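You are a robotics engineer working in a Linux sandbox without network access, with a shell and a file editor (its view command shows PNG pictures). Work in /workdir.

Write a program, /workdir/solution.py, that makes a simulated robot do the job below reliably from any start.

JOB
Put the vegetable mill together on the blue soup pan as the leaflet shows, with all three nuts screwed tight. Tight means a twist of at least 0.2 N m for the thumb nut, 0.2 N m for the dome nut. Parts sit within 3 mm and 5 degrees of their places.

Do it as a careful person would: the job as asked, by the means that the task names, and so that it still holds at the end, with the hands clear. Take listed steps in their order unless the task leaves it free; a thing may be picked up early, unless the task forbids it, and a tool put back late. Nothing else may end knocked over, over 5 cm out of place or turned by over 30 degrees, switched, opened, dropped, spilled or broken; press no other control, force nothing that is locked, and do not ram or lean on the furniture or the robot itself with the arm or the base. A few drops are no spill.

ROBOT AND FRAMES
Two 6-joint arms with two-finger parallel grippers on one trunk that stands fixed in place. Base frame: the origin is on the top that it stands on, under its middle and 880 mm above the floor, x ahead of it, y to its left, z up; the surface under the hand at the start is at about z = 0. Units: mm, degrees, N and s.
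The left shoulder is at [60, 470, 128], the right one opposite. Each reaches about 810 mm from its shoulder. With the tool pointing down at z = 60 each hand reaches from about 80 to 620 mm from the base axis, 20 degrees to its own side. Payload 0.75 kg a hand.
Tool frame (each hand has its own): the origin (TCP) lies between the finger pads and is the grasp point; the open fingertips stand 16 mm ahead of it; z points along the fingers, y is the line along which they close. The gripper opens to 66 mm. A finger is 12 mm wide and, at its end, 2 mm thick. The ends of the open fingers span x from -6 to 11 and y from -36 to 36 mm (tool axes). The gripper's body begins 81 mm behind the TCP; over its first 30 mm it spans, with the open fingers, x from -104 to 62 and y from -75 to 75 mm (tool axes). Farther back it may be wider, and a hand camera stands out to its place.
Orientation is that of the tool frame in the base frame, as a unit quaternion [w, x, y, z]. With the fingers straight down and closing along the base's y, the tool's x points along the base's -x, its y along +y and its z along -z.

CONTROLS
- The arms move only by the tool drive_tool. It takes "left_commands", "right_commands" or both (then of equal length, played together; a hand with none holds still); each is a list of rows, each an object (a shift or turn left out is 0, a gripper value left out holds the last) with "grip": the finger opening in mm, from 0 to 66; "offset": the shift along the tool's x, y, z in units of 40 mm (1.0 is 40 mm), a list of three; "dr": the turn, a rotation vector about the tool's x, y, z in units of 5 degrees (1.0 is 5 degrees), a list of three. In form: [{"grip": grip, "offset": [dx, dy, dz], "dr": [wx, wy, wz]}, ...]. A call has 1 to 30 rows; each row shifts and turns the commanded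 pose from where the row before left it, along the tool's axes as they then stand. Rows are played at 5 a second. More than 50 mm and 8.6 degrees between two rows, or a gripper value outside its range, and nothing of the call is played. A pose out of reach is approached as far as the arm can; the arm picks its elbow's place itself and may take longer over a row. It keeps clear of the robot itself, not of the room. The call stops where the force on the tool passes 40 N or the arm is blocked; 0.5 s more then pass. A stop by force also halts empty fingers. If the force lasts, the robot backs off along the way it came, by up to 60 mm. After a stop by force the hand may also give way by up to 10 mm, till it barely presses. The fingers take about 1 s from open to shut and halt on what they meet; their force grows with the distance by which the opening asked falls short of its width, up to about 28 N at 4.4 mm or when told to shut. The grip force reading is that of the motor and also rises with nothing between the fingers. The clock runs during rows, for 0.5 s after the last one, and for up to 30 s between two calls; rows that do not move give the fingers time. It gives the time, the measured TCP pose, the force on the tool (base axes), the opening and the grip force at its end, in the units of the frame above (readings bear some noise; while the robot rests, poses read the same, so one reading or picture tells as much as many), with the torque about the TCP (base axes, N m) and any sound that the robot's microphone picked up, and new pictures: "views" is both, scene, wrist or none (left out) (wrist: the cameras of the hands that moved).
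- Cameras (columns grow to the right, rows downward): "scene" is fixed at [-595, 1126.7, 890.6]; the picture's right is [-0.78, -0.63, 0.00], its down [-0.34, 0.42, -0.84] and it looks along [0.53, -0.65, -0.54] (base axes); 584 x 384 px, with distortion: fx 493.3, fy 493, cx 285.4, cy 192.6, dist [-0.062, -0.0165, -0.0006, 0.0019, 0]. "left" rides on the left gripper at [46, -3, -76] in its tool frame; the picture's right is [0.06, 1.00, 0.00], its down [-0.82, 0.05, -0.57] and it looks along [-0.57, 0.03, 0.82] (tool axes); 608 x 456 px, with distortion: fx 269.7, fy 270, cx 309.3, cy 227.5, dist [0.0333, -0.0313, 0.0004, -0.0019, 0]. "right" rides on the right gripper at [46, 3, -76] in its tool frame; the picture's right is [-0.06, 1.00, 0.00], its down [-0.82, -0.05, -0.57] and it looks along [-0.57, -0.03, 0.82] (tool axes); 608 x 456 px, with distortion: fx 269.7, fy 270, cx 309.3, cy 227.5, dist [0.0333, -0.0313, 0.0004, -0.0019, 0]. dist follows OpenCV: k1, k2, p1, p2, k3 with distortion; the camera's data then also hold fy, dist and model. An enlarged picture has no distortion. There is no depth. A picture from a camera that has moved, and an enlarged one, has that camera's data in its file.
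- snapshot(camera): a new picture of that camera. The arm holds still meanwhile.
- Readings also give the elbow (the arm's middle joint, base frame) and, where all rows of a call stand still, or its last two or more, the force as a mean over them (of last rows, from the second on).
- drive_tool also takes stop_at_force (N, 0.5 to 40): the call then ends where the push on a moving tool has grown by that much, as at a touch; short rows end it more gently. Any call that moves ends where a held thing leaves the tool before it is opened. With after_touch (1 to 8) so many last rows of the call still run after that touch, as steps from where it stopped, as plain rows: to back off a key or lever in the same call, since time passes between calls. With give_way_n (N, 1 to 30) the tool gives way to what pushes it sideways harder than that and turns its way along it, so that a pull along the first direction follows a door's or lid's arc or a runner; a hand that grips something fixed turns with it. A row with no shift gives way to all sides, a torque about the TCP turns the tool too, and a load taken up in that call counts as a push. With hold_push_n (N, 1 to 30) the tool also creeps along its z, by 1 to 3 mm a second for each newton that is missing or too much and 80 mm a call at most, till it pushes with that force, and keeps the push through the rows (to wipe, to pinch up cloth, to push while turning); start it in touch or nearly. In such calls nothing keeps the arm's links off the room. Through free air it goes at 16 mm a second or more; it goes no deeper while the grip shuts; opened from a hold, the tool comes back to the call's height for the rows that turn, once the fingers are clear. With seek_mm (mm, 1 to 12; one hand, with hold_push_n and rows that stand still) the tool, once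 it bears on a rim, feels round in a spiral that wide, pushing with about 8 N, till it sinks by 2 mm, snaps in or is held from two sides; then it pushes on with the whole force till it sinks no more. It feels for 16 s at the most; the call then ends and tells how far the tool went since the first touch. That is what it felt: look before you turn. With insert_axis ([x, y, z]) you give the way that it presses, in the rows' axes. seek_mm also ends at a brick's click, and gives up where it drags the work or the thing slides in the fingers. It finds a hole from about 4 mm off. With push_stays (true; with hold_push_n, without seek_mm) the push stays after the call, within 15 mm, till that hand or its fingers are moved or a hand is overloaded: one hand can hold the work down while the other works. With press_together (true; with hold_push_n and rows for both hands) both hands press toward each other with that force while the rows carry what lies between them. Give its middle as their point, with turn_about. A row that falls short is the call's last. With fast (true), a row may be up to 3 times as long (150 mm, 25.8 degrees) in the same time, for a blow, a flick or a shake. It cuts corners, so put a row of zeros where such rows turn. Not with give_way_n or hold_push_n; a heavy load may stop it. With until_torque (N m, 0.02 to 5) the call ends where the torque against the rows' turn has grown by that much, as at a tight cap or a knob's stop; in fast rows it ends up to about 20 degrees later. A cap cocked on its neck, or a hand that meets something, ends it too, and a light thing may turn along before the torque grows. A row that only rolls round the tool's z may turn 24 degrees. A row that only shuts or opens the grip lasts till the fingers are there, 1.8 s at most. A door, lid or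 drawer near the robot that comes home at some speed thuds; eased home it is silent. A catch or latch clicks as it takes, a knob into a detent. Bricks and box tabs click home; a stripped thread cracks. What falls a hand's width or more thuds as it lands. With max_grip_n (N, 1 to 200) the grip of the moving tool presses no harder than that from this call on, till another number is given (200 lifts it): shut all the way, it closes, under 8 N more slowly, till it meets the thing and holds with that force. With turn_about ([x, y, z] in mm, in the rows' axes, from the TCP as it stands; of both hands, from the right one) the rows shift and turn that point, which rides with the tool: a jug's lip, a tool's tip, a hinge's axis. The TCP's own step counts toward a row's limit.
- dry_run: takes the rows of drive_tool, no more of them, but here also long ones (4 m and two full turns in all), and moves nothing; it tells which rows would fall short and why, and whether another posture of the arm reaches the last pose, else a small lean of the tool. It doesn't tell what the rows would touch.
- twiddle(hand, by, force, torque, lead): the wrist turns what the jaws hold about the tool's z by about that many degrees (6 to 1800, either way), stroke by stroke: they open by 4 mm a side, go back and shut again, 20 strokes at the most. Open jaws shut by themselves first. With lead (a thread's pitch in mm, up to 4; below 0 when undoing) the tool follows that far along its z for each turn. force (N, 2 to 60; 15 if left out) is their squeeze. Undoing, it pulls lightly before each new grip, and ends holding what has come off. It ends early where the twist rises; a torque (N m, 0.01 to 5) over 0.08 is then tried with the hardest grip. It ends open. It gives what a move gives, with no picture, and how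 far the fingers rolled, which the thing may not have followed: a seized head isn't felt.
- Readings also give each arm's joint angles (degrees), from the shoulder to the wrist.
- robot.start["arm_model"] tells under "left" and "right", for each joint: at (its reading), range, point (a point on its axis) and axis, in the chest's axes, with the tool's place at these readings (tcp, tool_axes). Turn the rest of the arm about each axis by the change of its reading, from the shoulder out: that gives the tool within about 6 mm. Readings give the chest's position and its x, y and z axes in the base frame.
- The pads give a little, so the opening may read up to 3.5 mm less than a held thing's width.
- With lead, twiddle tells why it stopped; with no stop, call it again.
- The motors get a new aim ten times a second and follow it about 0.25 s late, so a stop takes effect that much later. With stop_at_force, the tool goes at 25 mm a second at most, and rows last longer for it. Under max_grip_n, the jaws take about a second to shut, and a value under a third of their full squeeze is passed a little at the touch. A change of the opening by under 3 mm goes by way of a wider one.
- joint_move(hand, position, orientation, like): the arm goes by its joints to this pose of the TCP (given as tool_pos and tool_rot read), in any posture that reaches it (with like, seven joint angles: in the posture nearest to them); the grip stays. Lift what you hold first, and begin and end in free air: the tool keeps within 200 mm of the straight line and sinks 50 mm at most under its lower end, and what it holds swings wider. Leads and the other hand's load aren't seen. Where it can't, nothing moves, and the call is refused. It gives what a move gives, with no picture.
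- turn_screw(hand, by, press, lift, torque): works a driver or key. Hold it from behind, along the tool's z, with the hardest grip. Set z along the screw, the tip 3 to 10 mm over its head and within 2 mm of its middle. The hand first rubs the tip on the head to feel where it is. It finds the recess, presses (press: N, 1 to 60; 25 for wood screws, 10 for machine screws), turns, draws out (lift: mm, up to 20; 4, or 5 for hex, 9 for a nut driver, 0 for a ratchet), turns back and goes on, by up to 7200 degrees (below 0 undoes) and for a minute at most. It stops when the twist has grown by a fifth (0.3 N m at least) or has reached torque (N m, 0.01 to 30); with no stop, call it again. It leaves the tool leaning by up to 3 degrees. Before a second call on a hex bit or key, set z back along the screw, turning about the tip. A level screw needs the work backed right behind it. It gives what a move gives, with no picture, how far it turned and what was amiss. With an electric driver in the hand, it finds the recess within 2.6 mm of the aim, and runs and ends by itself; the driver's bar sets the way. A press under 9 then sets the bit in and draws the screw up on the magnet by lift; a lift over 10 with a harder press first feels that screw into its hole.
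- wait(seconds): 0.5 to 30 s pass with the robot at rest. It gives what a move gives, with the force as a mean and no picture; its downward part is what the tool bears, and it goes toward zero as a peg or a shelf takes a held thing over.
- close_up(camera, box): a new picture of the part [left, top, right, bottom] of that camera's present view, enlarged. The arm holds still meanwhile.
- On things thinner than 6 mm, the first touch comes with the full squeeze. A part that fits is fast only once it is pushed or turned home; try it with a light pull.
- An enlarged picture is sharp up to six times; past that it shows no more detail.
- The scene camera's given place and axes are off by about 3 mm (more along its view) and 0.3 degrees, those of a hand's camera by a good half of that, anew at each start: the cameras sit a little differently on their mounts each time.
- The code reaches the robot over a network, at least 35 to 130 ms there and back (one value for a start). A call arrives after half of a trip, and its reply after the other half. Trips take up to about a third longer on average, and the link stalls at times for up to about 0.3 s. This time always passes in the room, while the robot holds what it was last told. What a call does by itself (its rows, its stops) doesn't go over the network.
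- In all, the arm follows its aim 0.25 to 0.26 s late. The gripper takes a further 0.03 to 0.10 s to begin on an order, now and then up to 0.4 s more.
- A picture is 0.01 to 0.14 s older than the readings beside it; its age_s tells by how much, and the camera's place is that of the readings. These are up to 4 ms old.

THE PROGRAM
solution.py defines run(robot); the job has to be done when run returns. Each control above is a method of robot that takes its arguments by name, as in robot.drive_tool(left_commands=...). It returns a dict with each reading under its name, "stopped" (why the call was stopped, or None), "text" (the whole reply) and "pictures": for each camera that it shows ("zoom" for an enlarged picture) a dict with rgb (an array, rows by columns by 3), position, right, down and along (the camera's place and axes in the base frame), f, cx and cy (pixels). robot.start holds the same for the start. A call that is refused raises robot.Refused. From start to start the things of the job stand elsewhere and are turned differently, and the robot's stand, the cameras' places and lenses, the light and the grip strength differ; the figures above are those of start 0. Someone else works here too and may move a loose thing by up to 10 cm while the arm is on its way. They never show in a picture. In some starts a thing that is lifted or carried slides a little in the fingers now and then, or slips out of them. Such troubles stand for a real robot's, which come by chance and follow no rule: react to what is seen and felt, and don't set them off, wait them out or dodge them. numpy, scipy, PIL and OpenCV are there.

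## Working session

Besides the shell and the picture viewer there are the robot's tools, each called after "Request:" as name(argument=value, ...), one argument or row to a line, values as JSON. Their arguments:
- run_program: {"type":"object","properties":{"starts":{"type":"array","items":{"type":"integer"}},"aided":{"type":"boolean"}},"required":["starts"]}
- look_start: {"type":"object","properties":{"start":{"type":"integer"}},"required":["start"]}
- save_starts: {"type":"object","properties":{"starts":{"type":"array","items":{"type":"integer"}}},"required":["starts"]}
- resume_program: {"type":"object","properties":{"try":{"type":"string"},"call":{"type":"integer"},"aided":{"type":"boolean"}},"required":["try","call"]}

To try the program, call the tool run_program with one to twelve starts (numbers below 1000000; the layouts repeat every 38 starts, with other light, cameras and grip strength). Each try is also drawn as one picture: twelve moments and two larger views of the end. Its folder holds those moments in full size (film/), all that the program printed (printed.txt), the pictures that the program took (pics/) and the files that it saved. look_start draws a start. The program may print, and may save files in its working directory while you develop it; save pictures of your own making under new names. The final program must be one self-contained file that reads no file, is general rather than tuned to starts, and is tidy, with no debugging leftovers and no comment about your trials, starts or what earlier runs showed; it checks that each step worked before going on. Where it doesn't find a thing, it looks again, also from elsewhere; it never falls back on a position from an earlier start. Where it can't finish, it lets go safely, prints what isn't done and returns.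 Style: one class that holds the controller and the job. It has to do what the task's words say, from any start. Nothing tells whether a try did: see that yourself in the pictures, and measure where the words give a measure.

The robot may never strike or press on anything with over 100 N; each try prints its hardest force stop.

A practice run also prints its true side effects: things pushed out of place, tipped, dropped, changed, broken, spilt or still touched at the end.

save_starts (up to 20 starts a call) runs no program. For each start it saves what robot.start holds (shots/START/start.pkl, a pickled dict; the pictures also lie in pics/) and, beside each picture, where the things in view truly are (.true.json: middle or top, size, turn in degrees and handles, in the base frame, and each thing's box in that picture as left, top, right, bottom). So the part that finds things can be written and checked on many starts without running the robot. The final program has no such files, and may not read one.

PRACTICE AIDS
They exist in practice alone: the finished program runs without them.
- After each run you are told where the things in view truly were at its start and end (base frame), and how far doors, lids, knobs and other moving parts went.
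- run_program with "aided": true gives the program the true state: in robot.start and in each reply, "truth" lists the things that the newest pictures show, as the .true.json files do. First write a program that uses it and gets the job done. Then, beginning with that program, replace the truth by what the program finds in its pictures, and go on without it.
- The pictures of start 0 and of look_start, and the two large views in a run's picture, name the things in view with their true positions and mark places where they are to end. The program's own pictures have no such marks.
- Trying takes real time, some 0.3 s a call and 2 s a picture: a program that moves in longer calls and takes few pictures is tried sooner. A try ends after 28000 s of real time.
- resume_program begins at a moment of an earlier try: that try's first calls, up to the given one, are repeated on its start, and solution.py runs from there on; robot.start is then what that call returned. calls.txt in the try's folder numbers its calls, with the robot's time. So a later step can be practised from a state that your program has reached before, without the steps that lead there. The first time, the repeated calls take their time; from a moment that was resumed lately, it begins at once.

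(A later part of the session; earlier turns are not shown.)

```bash
cd /workdir; ls; wc -l *.py; ls runs; ls ck; cat solution.py
```

```text
__pycache__
armfit.py
ba.py
ba0.pkl
ba1.pkl
ba2.py
ck
ctl.py
dev.py
dims.json
est.py
geo.py
grid.py
kin.py
lay.py
ov.py
parts.py
pics
plan.py
rig.py
runs
sheet.py
shots
show.py
solution.py
start0
t_est.py
t_grip.py
v
vis.py
xp.py
   31 armfit.py
   80 ba.py
   41 ba2.py
   86 ctl.py
   50 dev.py
  127 est.py
   32 geo.py
   10 grid.py
   31 kin.py
    7 lay.py
    8 ov.py
   86 parts.py
   61 plan.py
   68 rig.py
   15 sheet.py
   18 show.py
   18 solution.py
   19 t_est.py
   13 t_grip.py
   88 vis.py
   31 xp.py
  920 total
003_start1
004_start1
005_start1
006_start1
007_start0
008_start0
008_start7
009_start0
009_start38
010_start1
011_start1
012_start0
013_start0
014_start0
015_start0
016_start0
017_start0
018_start0
019_start0
020_start0
bar.pkl
cal.pkl
disc.pkl
spring0.pkl
import sys; sys.path.insert(0,'/workdir')
from xp import *
def run(robot):
    c=Rig(robot,'bar')
    try: job(c)
    finally: c.save()
def job(c):
    c.fly('left',down([200,330,260],0)); h='right'
    for n,p in (('nut1',(190,60,0)),('nut2',(190,0,0)),('dome',(130,60,0))):
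        pick(c,h,n,best(c,h,n,21,44),44); seat=frame(p)@turned(c,n,None,0)@frame(R=rz(rad(75-yaw_of(c.tool(h)[:3,:3]@DOWN))))
        hover(c,h,n,None,seat,12,fly=1); sink(c,h,n,None,seat,(3,0,-3)); release(c,h,n,None,44)
    n='crank'; pick(c,h,n,c.pose(n)@down([20,0,18],180),40); seat=frame((110,140,0),rz(rad(-60)))
    hover(c,h,n,None,seat,12,fly=1); sink(c,h,n,None,seat,(3,0,-3)); release(c,h,n,None,44)
    c.fly(h,down([150,-250,260],0)); h='left'
    n='nut1'; pick(c,h,n,best(c,h,n,21,44),44); seat=frame([-108,0,94])@turned(c,n,'bowl',0)@frame(R=rz(rad(-30-yaw_of(c.tool(h)[:3,:3]@DOWN))))
    hover(c,h,n,'bowl',seat,30,fly=1); hover(c,h,n,'bowl',seat,10,zoom=(0,0,0)); c.mark('n0'); sink(c,h,n,'bowl',seat,(3,0,-3,-6)); c.true('nut')
    for i in range(3):
        r=c.call('twiddle',hand=h,by=720,lead=1.25,torque=.3); c.say(brief(r),c.tool(h)[:3,3],deg(c.q[h][5]),r['clock']); c.true('nut','bowl')
```

```bash
cd /workdir; cat geo.py ctl.py vis.py
```

```text
import numpy as np, cv2
def rx(a):
    c,s=np.cos(a),np.sin(a); return np.array([[1,0,0],[0,c,-s],[0,s,c]])
def ry(a):
    c,s=np.cos(a),np.sin(a); return np.array([[c,0,s],[0,1,0],[-s,0,c]])
def rz(a):
    c,s=np.cos(a),np.sin(a); return np.array([[c,-s,0],[s,c,0],[0,0,1]])
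def exp(v): return cv2.Rodrigues(np.array(v,float))[0]
from scipy.spatial.transform import Rotation as Rot
def log(R): return Rot.from_matrix(R).as_rotvec()
def frame(p=(0,0,0),R=None):
    T=np.eye(4); T[:3,3]=p
    if R is not None: T[:3,:3]=R
    return T
UP,FORE,TOOL,CR=305.94,300.,200.,np.arctan2(60,300)
SH={'left':np.array([60,470,128.]),'right':np.array([60,-470,128.])}
def fk(h,q,jac=False):
    R0=rz(q[0]); e=SH[h]+R0@ry(q[1]+CR)[:,2]*UP
    R2=R0@ry(q[1]+q[2]); w=e+R2[:,2]*FORE
    R3=R2@rz(q[3]); R=R3@ry(q[4])@rz(q[5]); p=w+R[:,2]*TOOL
    if not jac: return frame(p,R)
    A=np.array([[0,0,1],R0[:,1],R0[:,1],R2[:,2],R3[:,1],R[:,2]]); O=np.array([SH[h],SH[h],e,w,w,w])
    return frame(p,R),np.c_[np.cross(A,p-O),A].T
def ik(h,T):
    w=T[:3,3]-T[:3,2]*TOOL-SH[h]; d=np.linalg.norm(w)
    a0=np.arctan2(w[1],w[0])
    bend=np.arccos(np.clip((d*d-UP*UP-FORE*FORE)/(2*UP*FORE),-1,1))
    up=np.arccos(w[2]/d)-np.arctan2(FORE*np.sin(bend),UP+FORE*np.cos(bend))
    M=(rz(a0)@ry(up+bend)).T@T[:3,:3]
    return np.array([a0,up-CR,bend+CR,np.arctan2(M[1,2],M[0,2]),np.arccos(M[2,2]),np.arctan2(M[2,1],-M[2,0])])
def rpose(r,h):
    q=r[h+'_tool_rot']; return frame(r[h+'_tool_pos'],Rot.from_quat([q[1],q[2],q[3],q[0]]).as_matrix())
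import numpy as np, pickle
from types import SimpleNamespace as NS
from geo import *
rad=np.radians; deg=np.degrees
STIFF=np.array([75,76,145,32,38,14.])
BAND=rad([.15,1.0,.52,.16,.28,.15])
LO=rad([-170,-100,20,-170,5,-172]); HI=rad([170,68,174,170,123,172])
DOWN=np.diag([-1.,1,-1])
def down(p,yaw,lean=0): return frame(p,rz(rad(yaw))@ry(-rad(lean))@DOWN)
class Ctl:
    def __init__(s,robot):
        s.robot=robot; s.log=[]; s.out=open('out.txt','w'); s.pics={}
        s.arm={h:NS(cmd=rpose(robot.start,h),lag=np.zeros(6)) for h in SH}
        s.absorb(robot.start); s.log.append(('start',{},robot.start))
        s.T={}
        for x in robot.start.get('truth',[]): s.T.setdefault(x['name'],[]).append(x)
    def say(s,*a):
        with np.printoptions(precision=2,suppress=True,linewidth=200): print(len(s.log)-1,*a,file=s.out,flush=True)
    def absorb(s,r):
        s.pics.update(r.get('pictures',{}))
        if 'left_tool_pos' not in r: return
        s.r=r
        for h,a in s.arm.items():
            a.read=rpose(r,h); a.q=ik(h,a.read); a.J=fk(h,a.q,True)[1]
            F=np.array(r[h+'_contact_force'])/1000; a.felt=-a.J.T@np.r_[F,r[h+'_torque']-np.cross(a.read[:3,2]*TOOL,F)]/STIFF
            a.opening=r[h+'_opening']
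    def call(s,name,**k):
        r=getattr(s.robot,name)(**k); s.log.append((name,k,r)); s.absorb(r); return r
    def save(s): pickle.dump(s.log,open('log.pkl','wb'))
    def sync(s,h):
        a=s.arm[h]; q=Rot.from_matrix(a.cmd[:3,:3]).as_quat()
        s.call('joint_move',hand=h,position=a.cmd[:3,3].tolist(),orientation=[float(q[3]),*map(float,q[:3])]); a.lag=np.clip(a.felt,-BAND,BAND)
    def send(s,h,qs,grip=None,**k):
        a=s.arm[h]; rows=[]; q0=a.q; c0=last=ik(h,a.cmd); lag=a.lag; sag=c0-q0-lag
        for q in qs:
            q=np.clip(q,LO,HI); d=np.linalg.inv(a.cmd)@fk(h,q)
            n=int(np.ceil(max(1e-6,np.linalg.norm(d[:3,3])/44,deg(np.linalg.norm(log(d[:3,:3])))/7.5)))
            for t in np.arange(1,n+1)/n:
                T=fk(h,last+(q-last)*t); d=np.linalg.inv(a.cmd)@T; a.cmd=T
                rows.append({'offset':(d[:3,3]/40).tolist(),'dr':(deg(log(d[:3,:3]))/5).tolist()})
            lag=np.clip(lag+q-last,-BAND,BAND); last=q
        if grip is not None: rows[0]['grip']=grip
        for i in range(0,len(rows),30):
            r=s.call('drive_tool',**{h+'_commands':rows[i:i+30]},**(k if i+30>=len(rows) else {}))
            if r['stopped'] or 'out of reach' in r['text']:
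                s.say('STOP',r['stopped'],[l for l in r['text'].split('\n') if 'reach' in l])
                a.lag=np.clip(a.felt,-BAND,BAND); a.cmd=fk(h,a.q+sag+a.lag); return r
        moved=np.abs(a.q-q0)>rad(.3)
        a.lag=np.where(moved,lag,np.clip(a.lag+last-c0-(a.q-q0),-BAND,BAND))
        return r
    def follow(s,h,path,**k):
        a=s.arm[h]; lag=a.lag; qs=[]; anchor=a.q.copy(); sag=ik(h,a.cmd)-a.q-lag
        for n in path:
            d=n-anchor; go=np.abs(d)>rad(.04)
            lag=np.where(go,np.sign(d)*np.maximum(lag*np.sign(d),.85*BAND),lag)
            anchor=np.where(go,n,anchor)
            qs.append(anchor+sag+lag)
        return s.send(h,qs,**k)
    def line(s,h,T,step=30,**k):
        a=s.arm[h]; v=log(a.read[:3,:3].T@T[:3,:3]); d=T[:3,3]-a.read[:3,3]
        n=int(max(1,np.ceil(np.linalg.norm(d)/step),np.ceil(deg(np.linalg.norm(v))/6)))
        return s.follow(h,[ik(h,frame(a.read[:3,3]+d*t,a.read[:3,:3]@exp(v*t))) for t in np.arange(1,n+1)/n],**k)
    def swing(s,h,T,**k):
        a=s.arm[h]; q0=a.q; q1=ik(h,T)
        def cyl(T,q):
            w=T[:3,3]-SH[h]; return np.r_[np.arctan2(w[1],w[0]),np.hypot(w[0],w[1]),w[2]], rz(-q[0])@T[:3,:3]@rz(-q[5])
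        c0,M0=cyl(a.read,q0); c1,M1=cyl(T,q1); v=log(M0.T@M1)
        def at(t):
            c=c0+(c1-c0)*t; q=q0+(q1-q0)*t
            return frame(SH[h]+[c[1]*np.cos(c[0]),c[1]*np.sin(c[0]),c[2]],rz(q[0])@M0@exp(v*t)@rz(q[5]))
        P=[at(t) for t in np.linspace(0,1,21)]
        n=int(np.ceil(20*max(max(np.linalg.norm(b[:3,3]-a_[:3,3])/30,deg(np.linalg.norm(log(a_[:3,:3].T@b[:3,:3])))/6) for a_,b in zip(P,P[1:]))))
        return s.follow(h,[ik(h,at(t)) for t in np.arange(1,n+1)/n],**k)
    def err(s,h,T):
        a=s.arm[h]; return np.r_[a.read[:3,3]-T[:3,3],deg(log(a.read[:3,:3]@T[:3,:3].T))]
    def travel(s,h,T,z=200,**k):
        a=s.arm[h]; z=max(z,a.read[2,3],T[2,3])
        if a.read[2,3]<z-20: U=a.read.copy(); U[2,3]=z; s.line(h,U)
        if T[2,3]<z-20: U=T.copy(); U[2,3]=z; s.swing(h,U); return s.line(h,T,**k)
        return s.swing(h,T,**k)
    def zoom(s,c,P,half):
        p=s.pics[c]; d=np.array(P)-p['position']
        u=np.array([p['cx'],p['cy']])+p['f']*np.array([d@p['right'],d@p['down']])/(d@p['along'])
        H,W=p['rgb'].shape[:2]; hh=half*H/W
        u=np.clip(u,[half,hh],[W-half,H-hh])
        return s.call('close_up',camera=c,box=[int(u[0]-half),int(u[1]-hh),int(u[0]+half),int(u[1]+hh)])
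import numpy as np, cv2
from types import SimpleNamespace as NS
from scipy.spatial import ConvexHull
from geo import *
inv=np.linalg.inv
def camera(pic):
    R=np.array([pic['right'],pic['down'],pic['along']],float).T; U,_,V=np.linalg.svd(R)
    return frame(pic['position'],U@V)
def move(T,X): return X@T[:3,:3].T+T[:3,3]
def step(d): return frame(d[:3],exp(d[3:]))
def gap(A,B):
    D=inv(A)@B; return np.r_[D[:3,3],log(D[:3,:3])]
class View:
    def __init__(s,pic):
        s.rgb=pic['rgb']; s.H,s.W=s.rgb.shape[:2]
        s.f=np.array([pic['f'],pic.get('fy',pic['f'])]); s.c=np.array([pic['cx'],pic['cy']]); s.dist=np.array(pic.get('dist',np.zeros(5)),float)
        s.T=camera(pic); s._img=None; s._fld={}
    @property
    def img(s):
        if s._img is None: s._img=cv2.GaussianBlur(np.sqrt(s.rgb.astype(np.float32)+12)*22,(0,0),.7)
        return s._img
    def pix(s,X):
        z=np.maximum(X[...,2],1); x=X[...,0]/z; y=X[...,1]/z; r=np.minimum(x*x+y*y,2.4); k1,k2,p1,p2,k3=s.dist
        g=1+r*(k1+r*(k2+r*k3))
        return np.stack([x*g+2*p1*x*y+p2*(r+2*x*x),y*g+p1*(r+2*y*y)+2*p2*x*y],-1)*s.f+s.c
    def project(s,X,T=None):
        T=s.T if T is None else T
        return s.pix((X-T[:3,3])@T[:3,:3])
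    def field(s,sig):
        if sig not in s._fld:
            gx=cv2.Sobel(s.img,-1,1,0,scale=1/8); gy=cv2.Sobel(s.img,-1,0,1,scale=1/8)
            a,b,c=(gx*gx).sum(2),(gy*gy).sum(2),(gx*gy).sum(2)
            v=np.dstack([a-b,2*c])/(a+b+100)[...,None]
            s._fld[sig]=cv2.GaussianBlur(v,(0,0),sig)
        return s._fld[sig]
# ---- shapes
def curve(P): return np.c_[P[1:-1],(P[2:]-P[:-2])/np.linalg.norm(P[2:]-P[:-2],axis=1,keepdims=True)]
def ring(r,z,n=60,c=(0,0),a0=0,a1=2*np.pi,flute=0,rise=0,phase=0):
    t=(np.arange(-1,n+1)+.5)/n; a=a0+t*(a1-a0); r=r+flute*np.cos(12*a+phase)
    return curve(np.c_[c[0]+r*np.cos(a),c[1]+r*np.sin(a),z+rise*t])
def seg(a,b,n=10):
    return curve(np.linspace(a,b,n+2))
def flanks(eye,a,ra,b,rb,n=10):
    a,b=np.array(a,float),np.array(b,float); L=np.linalg.norm(b-a); u=(b-a)/L; h=(eye-a)@u; e=eye-a-h*u; d=np.linalg.norm(e)+1e-6
    co=(ra+(rb-ra)*h/L)/d; si=np.sqrt(1-co*co) if abs(co)<.95 else np.nan
    return np.vstack([seg(a+ra*w,b+rb*w,n) for w in ((co*e+sg*si*np.cross(u,e))/d for sg in (1,-1))])
def post(eye,r0,z0,r1,z1,n=10,c=(0,0)): return flanks(eye,(*c,z0),r0,(*c,z1),r1,n)
def oblong(x0,x1,y0,y1,z,nx,ny,cut=0):
    return np.vstack([seg([x0+cut,y,z],[x1-cut,y,z],nx) for y in (y0,y1)]+[seg([x,y0+cut,z],[x,y1-cut,z],ny) for x in (x0,x1)])
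def lathe(profile,c=(0,0)): return [(*c,*a,*b) for a,b in zip(profile,profile[1:])]
def box(x0,x1,y0,y1,z0,z1,m=.3): return np.c_[np.r_[-np.eye(3),np.eye(3)],np.array([-x0,-y0,-z0,x1,y1,z1])-m]
def hull(P,m=0):
    E=ConvexHull(P).equations; return np.c_[E[:,:3],m-E[:,3]]
def hidden(X,eye,cones,blocks,gap=1):
    d=eye-X; L=np.linalg.norm(d,axis=1,keepdims=True); d=d/L; X=X+gap*d; out=np.zeros(len(X),bool)
    with np.errstate(all='ignore'):
        if len(cones):
            cx,cy,r0,z0,r1,z1=np.array(cones,float).T; z1=np.where(z1==z0,z0+1e-3,z1)
            x,y,z=X[:,:1]-cx,X[:,1:2]-cy,X[:,2:]-z0; k=(r1-r0)/(z1-z0); r=r0+k*z; dr=k*d[:,2:]
            A=d[:,:1]**2+d[:,1:2]**2-dr*dr; B=x*d[:,:1]+y*d[:,1:2]-r*dr; C=x*x+y*y-r*r; root=np.sqrt(B*B-A*C)
            for t in ((-B+root)/A,(-B-root)/A):
                w=(z+t*d[:,2:])/(z1-z0); out|=((t>0)&(t<L)&(w>=0)&(w<=1)).any(1)
        for P in blocks:
            num=P[:,3]-X@P[:,:3].T; den=d@P[:,:3].T; t=num/den
            out|=np.maximum(np.where(den<0,t,0).max(1),0)<np.minimum(np.where(den>=0,t,1e9).min(1),L[:,0])
    return out
def candidates(v,u,n,reach,K=4):
    t=np.c_[-n[:,1],n[:,0]]; s=np.arange(-reach-2,reach+2.1,.5,dtype=np.float32)
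    P=0
    for w in (-1.5,0,1.5):
        m=((u+w*t)[:,None]+s[None,:,None]*n[:,None]).astype(np.float32)
        P=P+cv2.remap(v.img,m[...,0],m[...,1],cv2.INTER_CUBIC,borderMode=cv2.BORDER_REPLICATE)/3
    g=np.linalg.norm(P[:,2:]-P[:,:-2],axis=2); a,b,c=g[:,:-2],g[:,1:-1],g[:,2:]
    pk=np.where((b>a)&(b>=c),b,0); off=s[2:-2]+.25*(a-c)/np.minimum(a-2*b+c,-1e-6)
    ix=np.argsort(-pk,1)[:,:K]
    return np.take_along_axis(off,ix,1),np.take_along_axis(pk,ix,1)
def linear(v,rel,S):
    X=S[:,:3]; u=v.pix(move(rel,X)); D=np.stack([(v.pix(move(rel,X+.05*e))-u)/.05 for e in np.eye(3)],-1)
    t=np.einsum('nij,nj->ni',D,S[:,3:6]); t/=np.linalg.norm(t,axis=1,keepdims=True)+1e-9
    return u,np.c_[t[:,1],-t[:,0]],np.concatenate([D,np.cross(X[:,None],D)],2)
def draw(v,pts,scale=1,box=None):
    im=v.rgb.copy(); o=np.zeros(2)
    if box: im=im[box[1]:box[3],box[0]:box[2]]; o=np.array(box[:2])
    im=cv2.resize(im,None,fx=scale,fy=scale,interpolation=cv2.INTER_CUBIC)
    for u,col in pts:
        for p in u:
            if np.isfinite(p).all() and np.abs(p).max()<5000: cv2.circle(im,tuple(int(x) for x in (((p-o+.5)*scale-.5)*16)),int(16*(1.3 if scale>1 else 1)),col,-1,cv2.LINE_AA,4)
    return im
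```

```bash
cd /workdir; cat parts.py dims.json est.py
```

```text
from vis import *
import json,os
P0=dict(pan_ro=88,pan_zo=84,pan_ri=83.5,pan_zi=84.5,pan_r0=82,pan_r1=86.5,pan_hx=112.5,pan_hz=76,pan_hy=20,pan_hr=4,pan_hy0=22,pan_hz0=70,
 disc_r=60,disc_t=2,hub_r=10,hub_z=18,hub_c=5.3,
 bar_w=13,bar_l=122,bar_z=7.5,bar_hx=110,bar_hr=4.8,bar_cr=7.8,
 bowl_r=96,bowl_ri=93,bowl_z=70,led_r=50,led_z=3,led_r2=62,led_z2=12,fl_r=92,fl_z=14,lug_y=15,lug_x0=93,lug_x1=123,lug_z=73,stud_r=3,stud_x=110,stud_z=93,
 h_y0=110,h_y1=188,h_w=13,h_z=74,h_z0=64,
 pad_cr=11,pad_cz=30,pad_r=6,pad_z1=74,pad_z2=86,pad_s=4,pad_tr=2.8,pad_b0=10,pad_b1=28,pad_br=56,
 nut_r=13,nut_f=.5,nut_h=3,nut_z=16,nut_p=0,dome_r=12.5,dome_f=.5,dome_z=16,dome_r1=12,dome_z1=18,dome_r2=10.5,dome_z2=20,
 spr_r=9.4,spr_ri=7.4,spr_z=39,
 cr_w=10,cr_x0=-10,cr_x1=78,cr_z=12,cr_h=5,cr_k=68,cr_r0=8.5,cr_r1=11.5,cr_z1=36,cr_r2=11,cr_z2=46,cr_r3=7,
 lf_a=58,lf_0=2,lf_1=308,brd_x=137.5,brd_y=125,
 fa_x=7.3,fa_y=.2,fa_z=16.5,fb_x=-1.4,fb_y=0,fc_x=-22,fc_y=5,fd_x=13,fd_y=33,fo_y=2)
if os.path.exists('/workdir/dims.json'): P0.update(json.load(open('/workdir/dims.json')))
def pan(p,eye):
    E=[ring(p.pan_ro,p.pan_zo,120),ring(p.pan_ri,p.pan_zi,120),post(eye,p.pan_r0,10,p.pan_r1,75,14)]
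    for sg in (1,-1):
        E+=[flanks(eye,(sg*p.pan_hx,-15,p.pan_hz),p.pan_hr,(sg*p.pan_hx,15,p.pan_hz),p.pan_hr,10)]
        E+=[flanks(eye,(sg*90,k*p.pan_hy0,p.pan_hz0),p.pan_hr,(sg*109,k*p.pan_hy,p.pan_hz-1),p.pan_hr,5) for k in (1,-1)]
    return E,lathe([(0,3),(p.pan_r0-3,3),(p.pan_ri+.3,83.5),(87.2,83.5),(p.pan_r0-1,0)]),[]
def disc(p,eye):
    return [ring(p.disc_r,p.disc_t,100),ring(p.hub_r,p.hub_z,30),ring(p.hub_c,p.hub_z,20),post(eye,p.hub_r,4,p.hub_r,17,6)],lathe([(59.5,0),(59.5,1.5),(p.hub_r-.3,1.5),(p.hub_r-.3,17.5),(0,17.5)]),[]
def bar(p,eye):
    E=[oblong(-p.bar_l,p.bar_l,-p.bar_w,p.bar_w,z,40,5,7) for z in (p.bar_z,8-p.bar_z)]+[ring(p.bar_hr,8,16,(x,0)) for x in (p.bar_hx,-p.bar_hx)]
    return E+[ring(p.bar_cr,8,24)],[],[box(-122,122,-p.bar_w,p.bar_w,.5,7.5)]
def board(p,eye):
    return [oblong(-p.brd_x,p.brd_x,-p.brd_y,p.brd_y,z,40,40,4) for z in (9,0)],[],[box(-137,137,-124.5,124.5,0,8.5)]
def bowl(p,eye):
    E=[ring(p.bowl_r,p.bowl_z,120),ring(p.bowl_ri,p.bowl_z,120),ring(p.led_r,p.led_z,80),ring(p.led_r2,p.led_z2,60),ring(p.fl_r,p.fl_z,80)]
    C=lathe([(p.led_r+.5,0),(p.led_r+.5,p.led_z-.3),(p.led_r2+.3,p.led_z-.3),(p.led_r2+.5,p.led_z2-.3),(p.bowl_ri+.3,p.bowl_z-.3),(p.bowl_r-.5,p.bowl_z-.3),(p.led_r2+3,p.fl_z-.3),(p.fl_r-.5,p.fl_z-.3)]); B=[]
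    for sg in (1,-1):
        x0,x1=sorted((sg*p.lug_x0,sg*p.lug_x1))
        E+=[oblong(x0,x1,-p.lug_y,p.lug_y,p.lug_z,10,10),post(eye,p.stud_r,77,p.stud_r,92,6,(sg*p.stud_x,0)),ring(2.2,p.stud_z,6,(sg*p.stud_x,0))]
        B+=[box(x0,x1,-p.lug_y,p.lug_y,p.lug_z-4,p.lug_z)]; C+=lathe([(2.6,73),(2.6,92)],(sg*p.stud_x,0))
    E+=[oblong(-p.h_w,p.h_w,-p.h_y1,-p.h_y0,z,4,16,5) for z in (p.h_z,p.h_z0)]
    return E,C,B+[box(-p.h_w,p.h_w,-p.h_y1,-p.h_y0,p.h_z0,p.h_z)]
A0,A1=-np.pi/2,-2*np.pi
def paddle(p,eye):
    s=p.pad_s
    E=[ring(p.pad_cr,p.pad_cz,24),post(eye,p.pad_r,p.pad_cz+2,p.pad_r,p.pad_z1,16),ring(p.pad_r,p.pad_z1,16),post(eye,p.pad_tr,p.pad_z2+1,p.pad_tr,98,5),ring(2.1,100,6)]
    E+=[seg([x,y,p.pad_z1+1],[x,y,p.pad_z2],4) for x in (s,-s) for y in (s,-s)]
    E+=[ring(p.pad_br,p.pad_b0,70,a0=A0,a1=A1,rise=p.pad_b1-p.pad_b0)]+[seg([14*np.cos(a),14*np.sin(a),z],[56*np.cos(a),56*np.sin(a),z],10) for a,z in ((A0,p.pad_b0),(A1,p.pad_b1))]
    return E,lathe([(p.pad_cr-.3,p.pad_cz-.3),(p.pad_r-.3,p.pad_cz-.3),(p.pad_r-.3,p.pad_z1-.3),(0,p.pad_z1-.3),(2.5,p.pad_z2),(2.5,99),(0,99)]),[box(-s,s,-s,s,70,p.pad_z2)]
def nut(p,eye):
    return [ring(p.nut_r,z,48,flute=p.nut_f,phase=p.nut_p) for z in (p.nut_z,p.nut_z0)]+[ring(p.nut_h,p.nut_z,16)],lathe([(p.nut_r-.5,p.nut_z0),(p.nut_r-.5,15.7),(0,15.7)]),[]
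def dome(p,eye):
    return [ring(p.dome_r,0,48,flute=p.dome_f,phase=p.nut_p),ring(p.dome_r1,p.dome_z1,36),ring(p.dome_r2,p.dome_z2,36),post(eye,p.dome_r+.3,1,p.dome_r+.3,15,5)],lathe([(12,0),(12,16),(p.dome_r1-.3,p.dome_z1-.3),(p.dome_r2-.3,p.dome_z2-.3),(0,p.dome_z2-.3)]),[]
def spring(p,eye):
    return [post(eye,p.spr_r,1,p.spr_r,39,16),ring(p.spr_r,p.spr_z,24),ring(p.spr_ri,p.spr_z,24),ring(p.spr_r,1,24)],lathe([(7,0),(p.spr_r-.4,0),(p.spr_r-.4,36)]),[]
def crank(p,eye):
    k=(p.cr_k,0); E=[oblong(-p.cr_h,p.cr_h,-p.cr_h,p.cr_h,p.cr_z,5,5)]
    for z in (p.cr_z,0):
        E+=[seg([0,y,z],[p.cr_k,y,z],20) for y in (p.cr_w,-p.cr_w)]+[ring(p.cr_w,z,10,(p.cr_x0+p.cr_w,0),np.pi/2,1.5*np.pi),ring(p.cr_w,z,10,(p.cr_x1-p.cr_w,0),-np.pi/2,np.pi/2)]
    E+=[post(eye,p.cr_r0,p.cr_z,p.cr_r1,p.cr_z1,8,k),post(eye,p.cr_r1,p.cr_z1,p.cr_r2,p.cr_z2,3,k),ring(p.cr_r2,p.cr_z2,16,k)]
    return E,lathe([(p.cr_r0-.3,p.cr_z),(p.cr_r1-.3,p.cr_z1),(p.cr_r2-.3,p.cr_z2),(p.cr_r3,49.5),(0,49.5)],k)+sum([lathe([(p.cr_w-.4,0),(p.cr_w-.4,p.cr_z-.3),(0,p.cr_z-.3)],(x,0)) for x in (p.cr_x0+p.cr_w,p.cr_x1-p.cr_w)],[]),[box(0,p.cr_k,-p.cr_w,p.cr_w,0,p.cr_z)]
def fingers(p,opening):
    E=[];B=[]
    for sg in (1,-1):
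        m=lambda *P:(np.array(P,float)+[0,opening/2,0])*[1,sg,1]
        a,o,b,c,d=m((p.fa_x,p.fa_y,p.fa_z),(p.fa_x,p.fo_y,p.fa_z),(p.fb_x,p.fb_y,p.fa_z),(p.fc_x,p.fc_y,-52),(p.fd_x,p.fd_y,-40))
        E+=[seg(a,b,6),seg(b,c,24),seg(o,o+(d-o)*.7,16)]
        B+=[hull(np.vstack([a,o,b,c,d,m((19,4,-37),(-22,24,-55),(-25,6,-60))]),.8),hull(m(*[(x,y,z) for y in (3.5,27) for x,z in ((19,-36),(25,-40),(27,-47),(20,-58),(-20,-60),(-20,-75),(10,-75))]),.5)]
    return np.vstack(E),B
def leaflet(p,eye):
    R=rx(np.radians(p.lf_a)); E=oblong(-210,210,p.lf_0,p.lf_1,0,40,30)
    return [np.c_[E[:,:3]@R.T,E[:,3:]@R.T]],[],[hull(np.array([[x,y,z] for x in (-209,209) for y in (1,296) for z in (-.5,-3)])@R.T)]
MODEL=dict(leaflet=leaflet,pan=pan,disc=disc,bar=bar,board=board,bowl=bowl,paddle=paddle,nut=nut,dome=dome,spring=spring,crank=crank)
NAMES={'vegetable mill leaflet':'leaflet','enamel soup pan':'pan','sieve disc':'disc','cross bar':'bar','mill parts board':'board','mill bowl':'bowl','mill paddle':'paddle','thumb nut':'nut','dome nut':'dome','mill spring':'spring','mill crank':'crank'}
def truth_pose(x):
    R=rz(np.radians(x['yaw'])); p=np.array([*x['centre'][:2],x['foot_top_z'][0]]); n=NAMES[x['name']]
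    if n=='bowl': p=p+R@[0,44.3,0]
    if n=='crank': p=p+R@[-33.3,0,0]
    if n=='leaflet': p=p+R@[0,-96,0]
    if n=='board': R=R@rz(np.pi/2)
    return frame(p,R)
def truth(things):
    T={}
    for x in things:
        if x['name'] in NAMES:
            n=NAMES[x['name']]; O=truth_pose(x)
            if n=='nut':
                n='nut1' if 'nut1' not in T or np.linalg.norm(T['nut1'][:3,3]-O[:3,3])<1 else 'nut2'
            T[n]=O
    return T
def start_truth(st): return truth([x for c in ('scene','left','right') for x in json.load(open(f'/workdir/shots/{st%38}/pics/000_{c}.true.json'))['things']])
def model(name,p,eye): return MODEL[name.rstrip('12')](p,eye)
{"pan_ro": 87.8, "pan_zo": 85, "pan_ri": 82.6, "pan_zi": 85, "pan_r0": 83.2, "pan_r1": 86.6, "pan_hx": 111, "pan_hz": 72, "pan_hy": 19, "pan_hr": 4, "pan_hy0": 21, "pan_hz0": 69, "disc_r": 60.0, "disc_t": 3, "hub_r": 11.1, "hub_z": 18.0, "hub_c": 4.2, "bar_w": 12.9, "bar_l": 122.0, "bar_z": 7.7, "bar_hx": 108.0, "bar_hr": 3.6, "bar_cr": 6.1, "bowl_r": 98.1, "bowl_ri": 94.8, "bowl_z": 70, "led_r": 49.8, "led_z": 2.9, "led_r2": 61.1, "led_z2": 11.9, "fl_r": 92.2, "fl_z": 14.7, "lug_y": 13.9, "lug_x0": 93.1, "lug_x1": 123.0, "lug_z": 74.1, "stud_r": 2.8, "stud_x": 108, "stud_z": 94, "h_y0": 112, "h_y1": 186, "h_w": 12, "h_z": 72, "h_z0": 62, "pad_cr": 10.9, "pad_cz": 25, "pad_r": 5.5, "pad_z1": 78.5, "pad_z2": 89, "pad_s": 3.9, "pad_tr": 2.8, "pad_b0": 3.5, "pad_b1": 24.5, "pad_br": 56, "nut_r": 13, "nut_f": 0.4, "nut_h": 2.8, "nut_z": 16.0, "nut_p": 3.14, "dome_r": 12.6, "dome_f": 0.4, "dome_z": 16.0, "dome_r1": 12.3, "dome_z1": 16, "dome_r2": 11, "dome_z2": 19.5, "spr_r": 9, "spr_ri": 7.2, "spr_z": 39, "cr_w": 10.5, "cr_x0": -12, "cr_x1": 78, "cr_z": 11.2, "cr_h": 3.8, "cr_k": 66.5, "cr_r0": 7.6, "cr_r1": 11.3, "cr_z1":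 31, "cr_r2": 11.4, "cr_z2": 44.1, "cr_r3": 7.0, "brd_x": 137.5, "brd_y": 125.0, "fa_x": 7.3, "fa_y": 0.2, "fa_z": 16.5, "fb_x": -1.4, "fb_y": 0.0, "fc_x": -22.0, "fc_y": 5.0, "fd_x": 19, "fd_y": 22, "fo_y": 2.0, "nut_z0": 5}from parts import *
rad=np.radians; deg=np.degrees
P=NS(**P0)
SLACK=rad([.08,.1,.1,.15,.15,.15])
ARM_SD=np.r_[[.04]*6,[6]*3,[.004]*3,[.008]*4,SLACK,[1.7]*3,[.003]*3]
THINGS=['pan','bowl','board','disc','paddle','spring','bar','nut1','nut2','crank','dome','leaflet']
def spread(*a): return np.r_[a[:3],rad(a[3:])]
def fit_edges(v,rel,C,edges,rng):
    """best local step of rel under prior C"""
    w,V=np.linalg.eigh(C); L=V*np.sqrt(np.maximum(w,1e-12)); z=np.zeros(6)
    def lin(z):
        T=rel@step(L@z); S=edges(T)
        if len(S)<8: return None
        u,n,D=linear(v,T,S); return u,n,D@L,np.hypot(.6,.2*v.f[0]/move(T,S[:,:3])[:,2])
    def climb(score,scales,n0):
        Z=np.vstack([z,rng.normal(size=(n0,6))*1.2]); k=1
        for i,sc in enumerate(scales):
            best=Z[np.argsort(-score(Z,sc)+.01*(Z*Z).sum(1))[:30]]
            step_=rng.normal(size=(500,6))@shrink(sc).T
            Z=np.vstack([best,best[rng.integers(0,30,500)]+step_])
        return best[0]
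    r=lin(z)
    if r is None: return None
    u,n,D,tol=r; k=rng.permutation(len(u))[:220]; G=np.einsum('nij,nik->jk',D,D)/len(u); wide=np.sqrt(np.trace(G))
    shrink=lambda sc: np.linalg.cholesky(inv(np.eye(6)*4+G*4/sc**2))
    if wide>4:
        o=np.c_[n[k,0]**2-n[k,1]**2,2*n[k,0]*n[k,1]]
        def score(Z,sc):
            U=np.rint(u[k]+np.einsum('nij,mj->mni',D[k],Z)).astype(int)
            return (v.field(sc)[np.clip(U[...,1],0,v.H-1),np.clip(U[...,0],0,v.W-1)]*o).sum(2).mean(1)*sc*2
        z=climb(score,[s for s in (8,6,6,4,4,3,3,2,2) if s<max(wide/1.5,2.1)],int(np.clip(wide*200,600,5000)))
        r=lin(z)
        if r is None: return None
        u,n,D,tol=r; k=rng.permutation(len(u))[:220]
    reach=int(np.clip(2.5*wide,4,9)+tol.mean()); off,pk=candidates(v,u[k],n[k],reach,5); pk=pk**2/(pk**2+64); J=np.einsum('ni,nij->nj',n[k],D[k]); z0=z
    grid=np.arange(-reach-3,reach+3.1,.25); t=tol.mean()
    def score(Z,sc):
        tab=(pk[...,None]*np.exp(-(off[...,None]-grid)**2/2/sc**2)).max(1)
        return tab[np.arange(len(k)),np.clip(np.rint(((Z-z0)@J.T-grid[0])*4).astype(int),0,len(grid)-1)].mean(1)
    if wide>4:
        Z0=z0+rng.normal(size=(1200,6))@shrink(6).T
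    else: Z0=rng.normal(size=(1200,6))*1.2
    Z=np.vstack([z,Z0])
    for sc in np.array([2,1.6,1.3,1,1,1])*t:
        best=Z[np.argsort(-score(Z,sc)+.01*(Z*Z).sum(1))[:30]]
        Z=np.vstack([best,best[rng.integers(0,30,400)]+rng.normal(size=(400,6))@shrink(sc*1.5).T])
    z=best[0]; r=lin(z); z0=z
    if r is None: return None
    u,n,D,tol=r; off,pk=candidates(v,u,n,int(3*t+2)); pk=pk**2/(pk**2+64); J=np.einsum('ni,nij->nj',n,D)
    for i in range(8):
        e=off-(J@(z-z0))[:,None]; w=pk*np.exp(-(e/tol[:,None])**2/2); hit=w.max(1); w=w/(w.sum(1,keepdims=True)+.15); W=w.sum(1)
        res=(w*e).sum(1)/(W+1e-9); W=W/tol**2*2*min(1,3/np.sqrt(len(W)))
        H=(J.T*W)@J; b=(J.T*W)@res
        if i<7: z=z+np.linalg.solve(H+np.eye(6),b-z)*1.3
    Li=inv(L)
    return NS(step=L@z,H=Li.T@H@Li,b=Li.T@(b+H@z),quality=hit.mean(),count=len(u),sigma=np.linalg.norm(z),u=u+D@(z-z0),hit=hit,wide=wide)
class Est:
    def init_est(s,start):
        s.ix={}; n=0
        for k in ['left','right']+THINGS:
            m=len(ARM_SD) if k in SH else 6; s.ix[k]=np.arange(n,n+m); n+=m
        s.x=np.zeros(n); s.P=np.zeros((n,n)); s.thing={}; s.rng=np.random.default_rng(0); s.mount={}; s.q={}
        for h in SH:
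            s.P[s.ix[h],s.ix[h]]=ARM_SD**2; s.x[s.ix[h][12:16]]=rad([0,.15,.5,.2])
            s.mount[h]=inv(rpose(start,h))@camera(start['pictures'][h]); s.q[h]=ik(h,rpose(start,h))
    def moved(s,h,q):
        d=np.abs(q-s.q[h]).sum(); s.q[h]=q
        k=s.ix[h][16:22]; f=np.exp(-d/.6-min(.08,d*8))
        s.x[k]*=f; s.P[k]*=f; s.P[:,k]*=f; s.P[k,k]+=(1-f*f)*SLACK**2
    def tool(s,h,q=None,x=None):
        q=s.q[h] if q is None else q; a=(s.x if x is None else x)[s.ix[h]]
        dq=a[:6]+a[16:22]; dq[1:5]-=a[12:16]*fk(h,q,True)[1][2,1:5]/[500,300,200,200]
        return frame(SH[h])@step(a[6:12])@frame(-SH[h])@fk(h,q+dq)
    def reading(s,h,T):
        R=T
        for i in range(4): R=R@inv(s.tool(h,ik(h,R)))@T
        return R
    def eye(s,h,x=None):
        x=s.x if x is None else x
        return s.tool(h,x=x)@s.mount[h]@step(x[s.ix[h][22:]])
    def pose(s,name,x=None):
        x=s.x if x is None else x
        if name is None: return np.eye(4)
        if name in SH: return s.tool(name,x=x)
        t=s.thing[name]; return s.pose(t.on,x)@t.pose@step(x[s.ix[name]])
    def chain(s,name): return [] if name is None else [name] if name in SH else [name]+s.chain(s.thing[name].on)
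    def put(s,name,on,pose,sd):
        k=s.ix[name]; s.thing[name]=NS(on=on,pose=pose); s.x[k]=0; s.P[k]=0; s.P[:,k]=0; s.P[k,k]=spread(*sd)**2
    def loosen(s,name,sd):
        k=s.ix[name]; s.P[k,k]+=spread(*sd)**2
    def shape(s,name,h,eye):
        if name in SH:
            E,B=fingers(P,s.r[name+'_opening']); return [E],[],B
        return model(name,P,eye)
    def edges(s,v,name):
        cam=s.eye(v.hand); others=[]
        for m in [*s.thing,v.hand]:
            if m!=name:
                T=inv(s.pose(m))@cam; _,C,B=s.shape(m,v.hand,T[:3,3])
                others.append((T if m==v.hand or v.hand in s.chain(m) else None,inv(s.pose(m))@s.pose(name),C,[b+[0,0,0,1.2] for b in B] if m==v.hand else B))
        def at(rel):
            eye=inv(rel)[:3,3]; E,C,B=s.shape(name,v.hand,eye); S=np.vstack(E); X=move(rel,S[:,:3]); u=v.pix(X)
            S=S[np.isfinite(u).all(1)&(X[:,2]>20)&(u>4).all(1)&(u<[v.W-5,v.H-5]).all(1)]
            if name not in SH and len(S): S=S[~hidden(S[:,:3],eye,C,B)]
            for A,T,C,B in others:
                T=T if A is None else A@rel
                if len(S): S=S[~hidden(move(T,S[:,:3]),move(T,eye),C,B)]
            return S
        return at
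    def view(s,h,pic):
        v=View(pic); v.hand=h; v.fits={}; s.moved(h,ik(h,v.T@inv(s.mount[h]))); return v
    def fit(s,v,name,need=.35,keep=True):
        h=v.hand; f=lambda x: inv(s.eye(h,x))@s.pose(name,x); rel=f(s.x); A=np.zeros((6,len(s.x)))
        for i in np.unique(np.concatenate([s.ix[k] for k in s.chain(name)+[h]])):
            x=s.x.copy(); x[i]+=1e-4; A[:,i]=gap(rel,f(x))*1e4
        C=A@s.P@A.T; R=np.diag(spread(.12,.12,.12,.05,.05,.1)**2)
        r=fit_edges(v,rel,C+R,s.edges(v,name),s.rng); v.fits[name]=r
        if r is None: return None
        r.ok=r.quality>need and r.sigma<5
        if r.ok:
            F=inv(np.eye(6)+r.H@R); K=s.P@A.T@inv(np.eye(6)+F@r.H@C)
            s.x+=K@F@r.b
            if keep: s.P-=K@F@r.H@A@s.P; s.P=(s.P+s.P.T)/2
        return r
def overlay(v,scale=1,box=None):
    F=[r for r in v.fits.values() if r]
    return draw(v,[(r.u[r.hit>.3],(0,255,0) if r.ok else (255,255,0)) for r in F]+[(r.u[r.hit<=.3],(255,0,255)) for r in F],scale,box)
```

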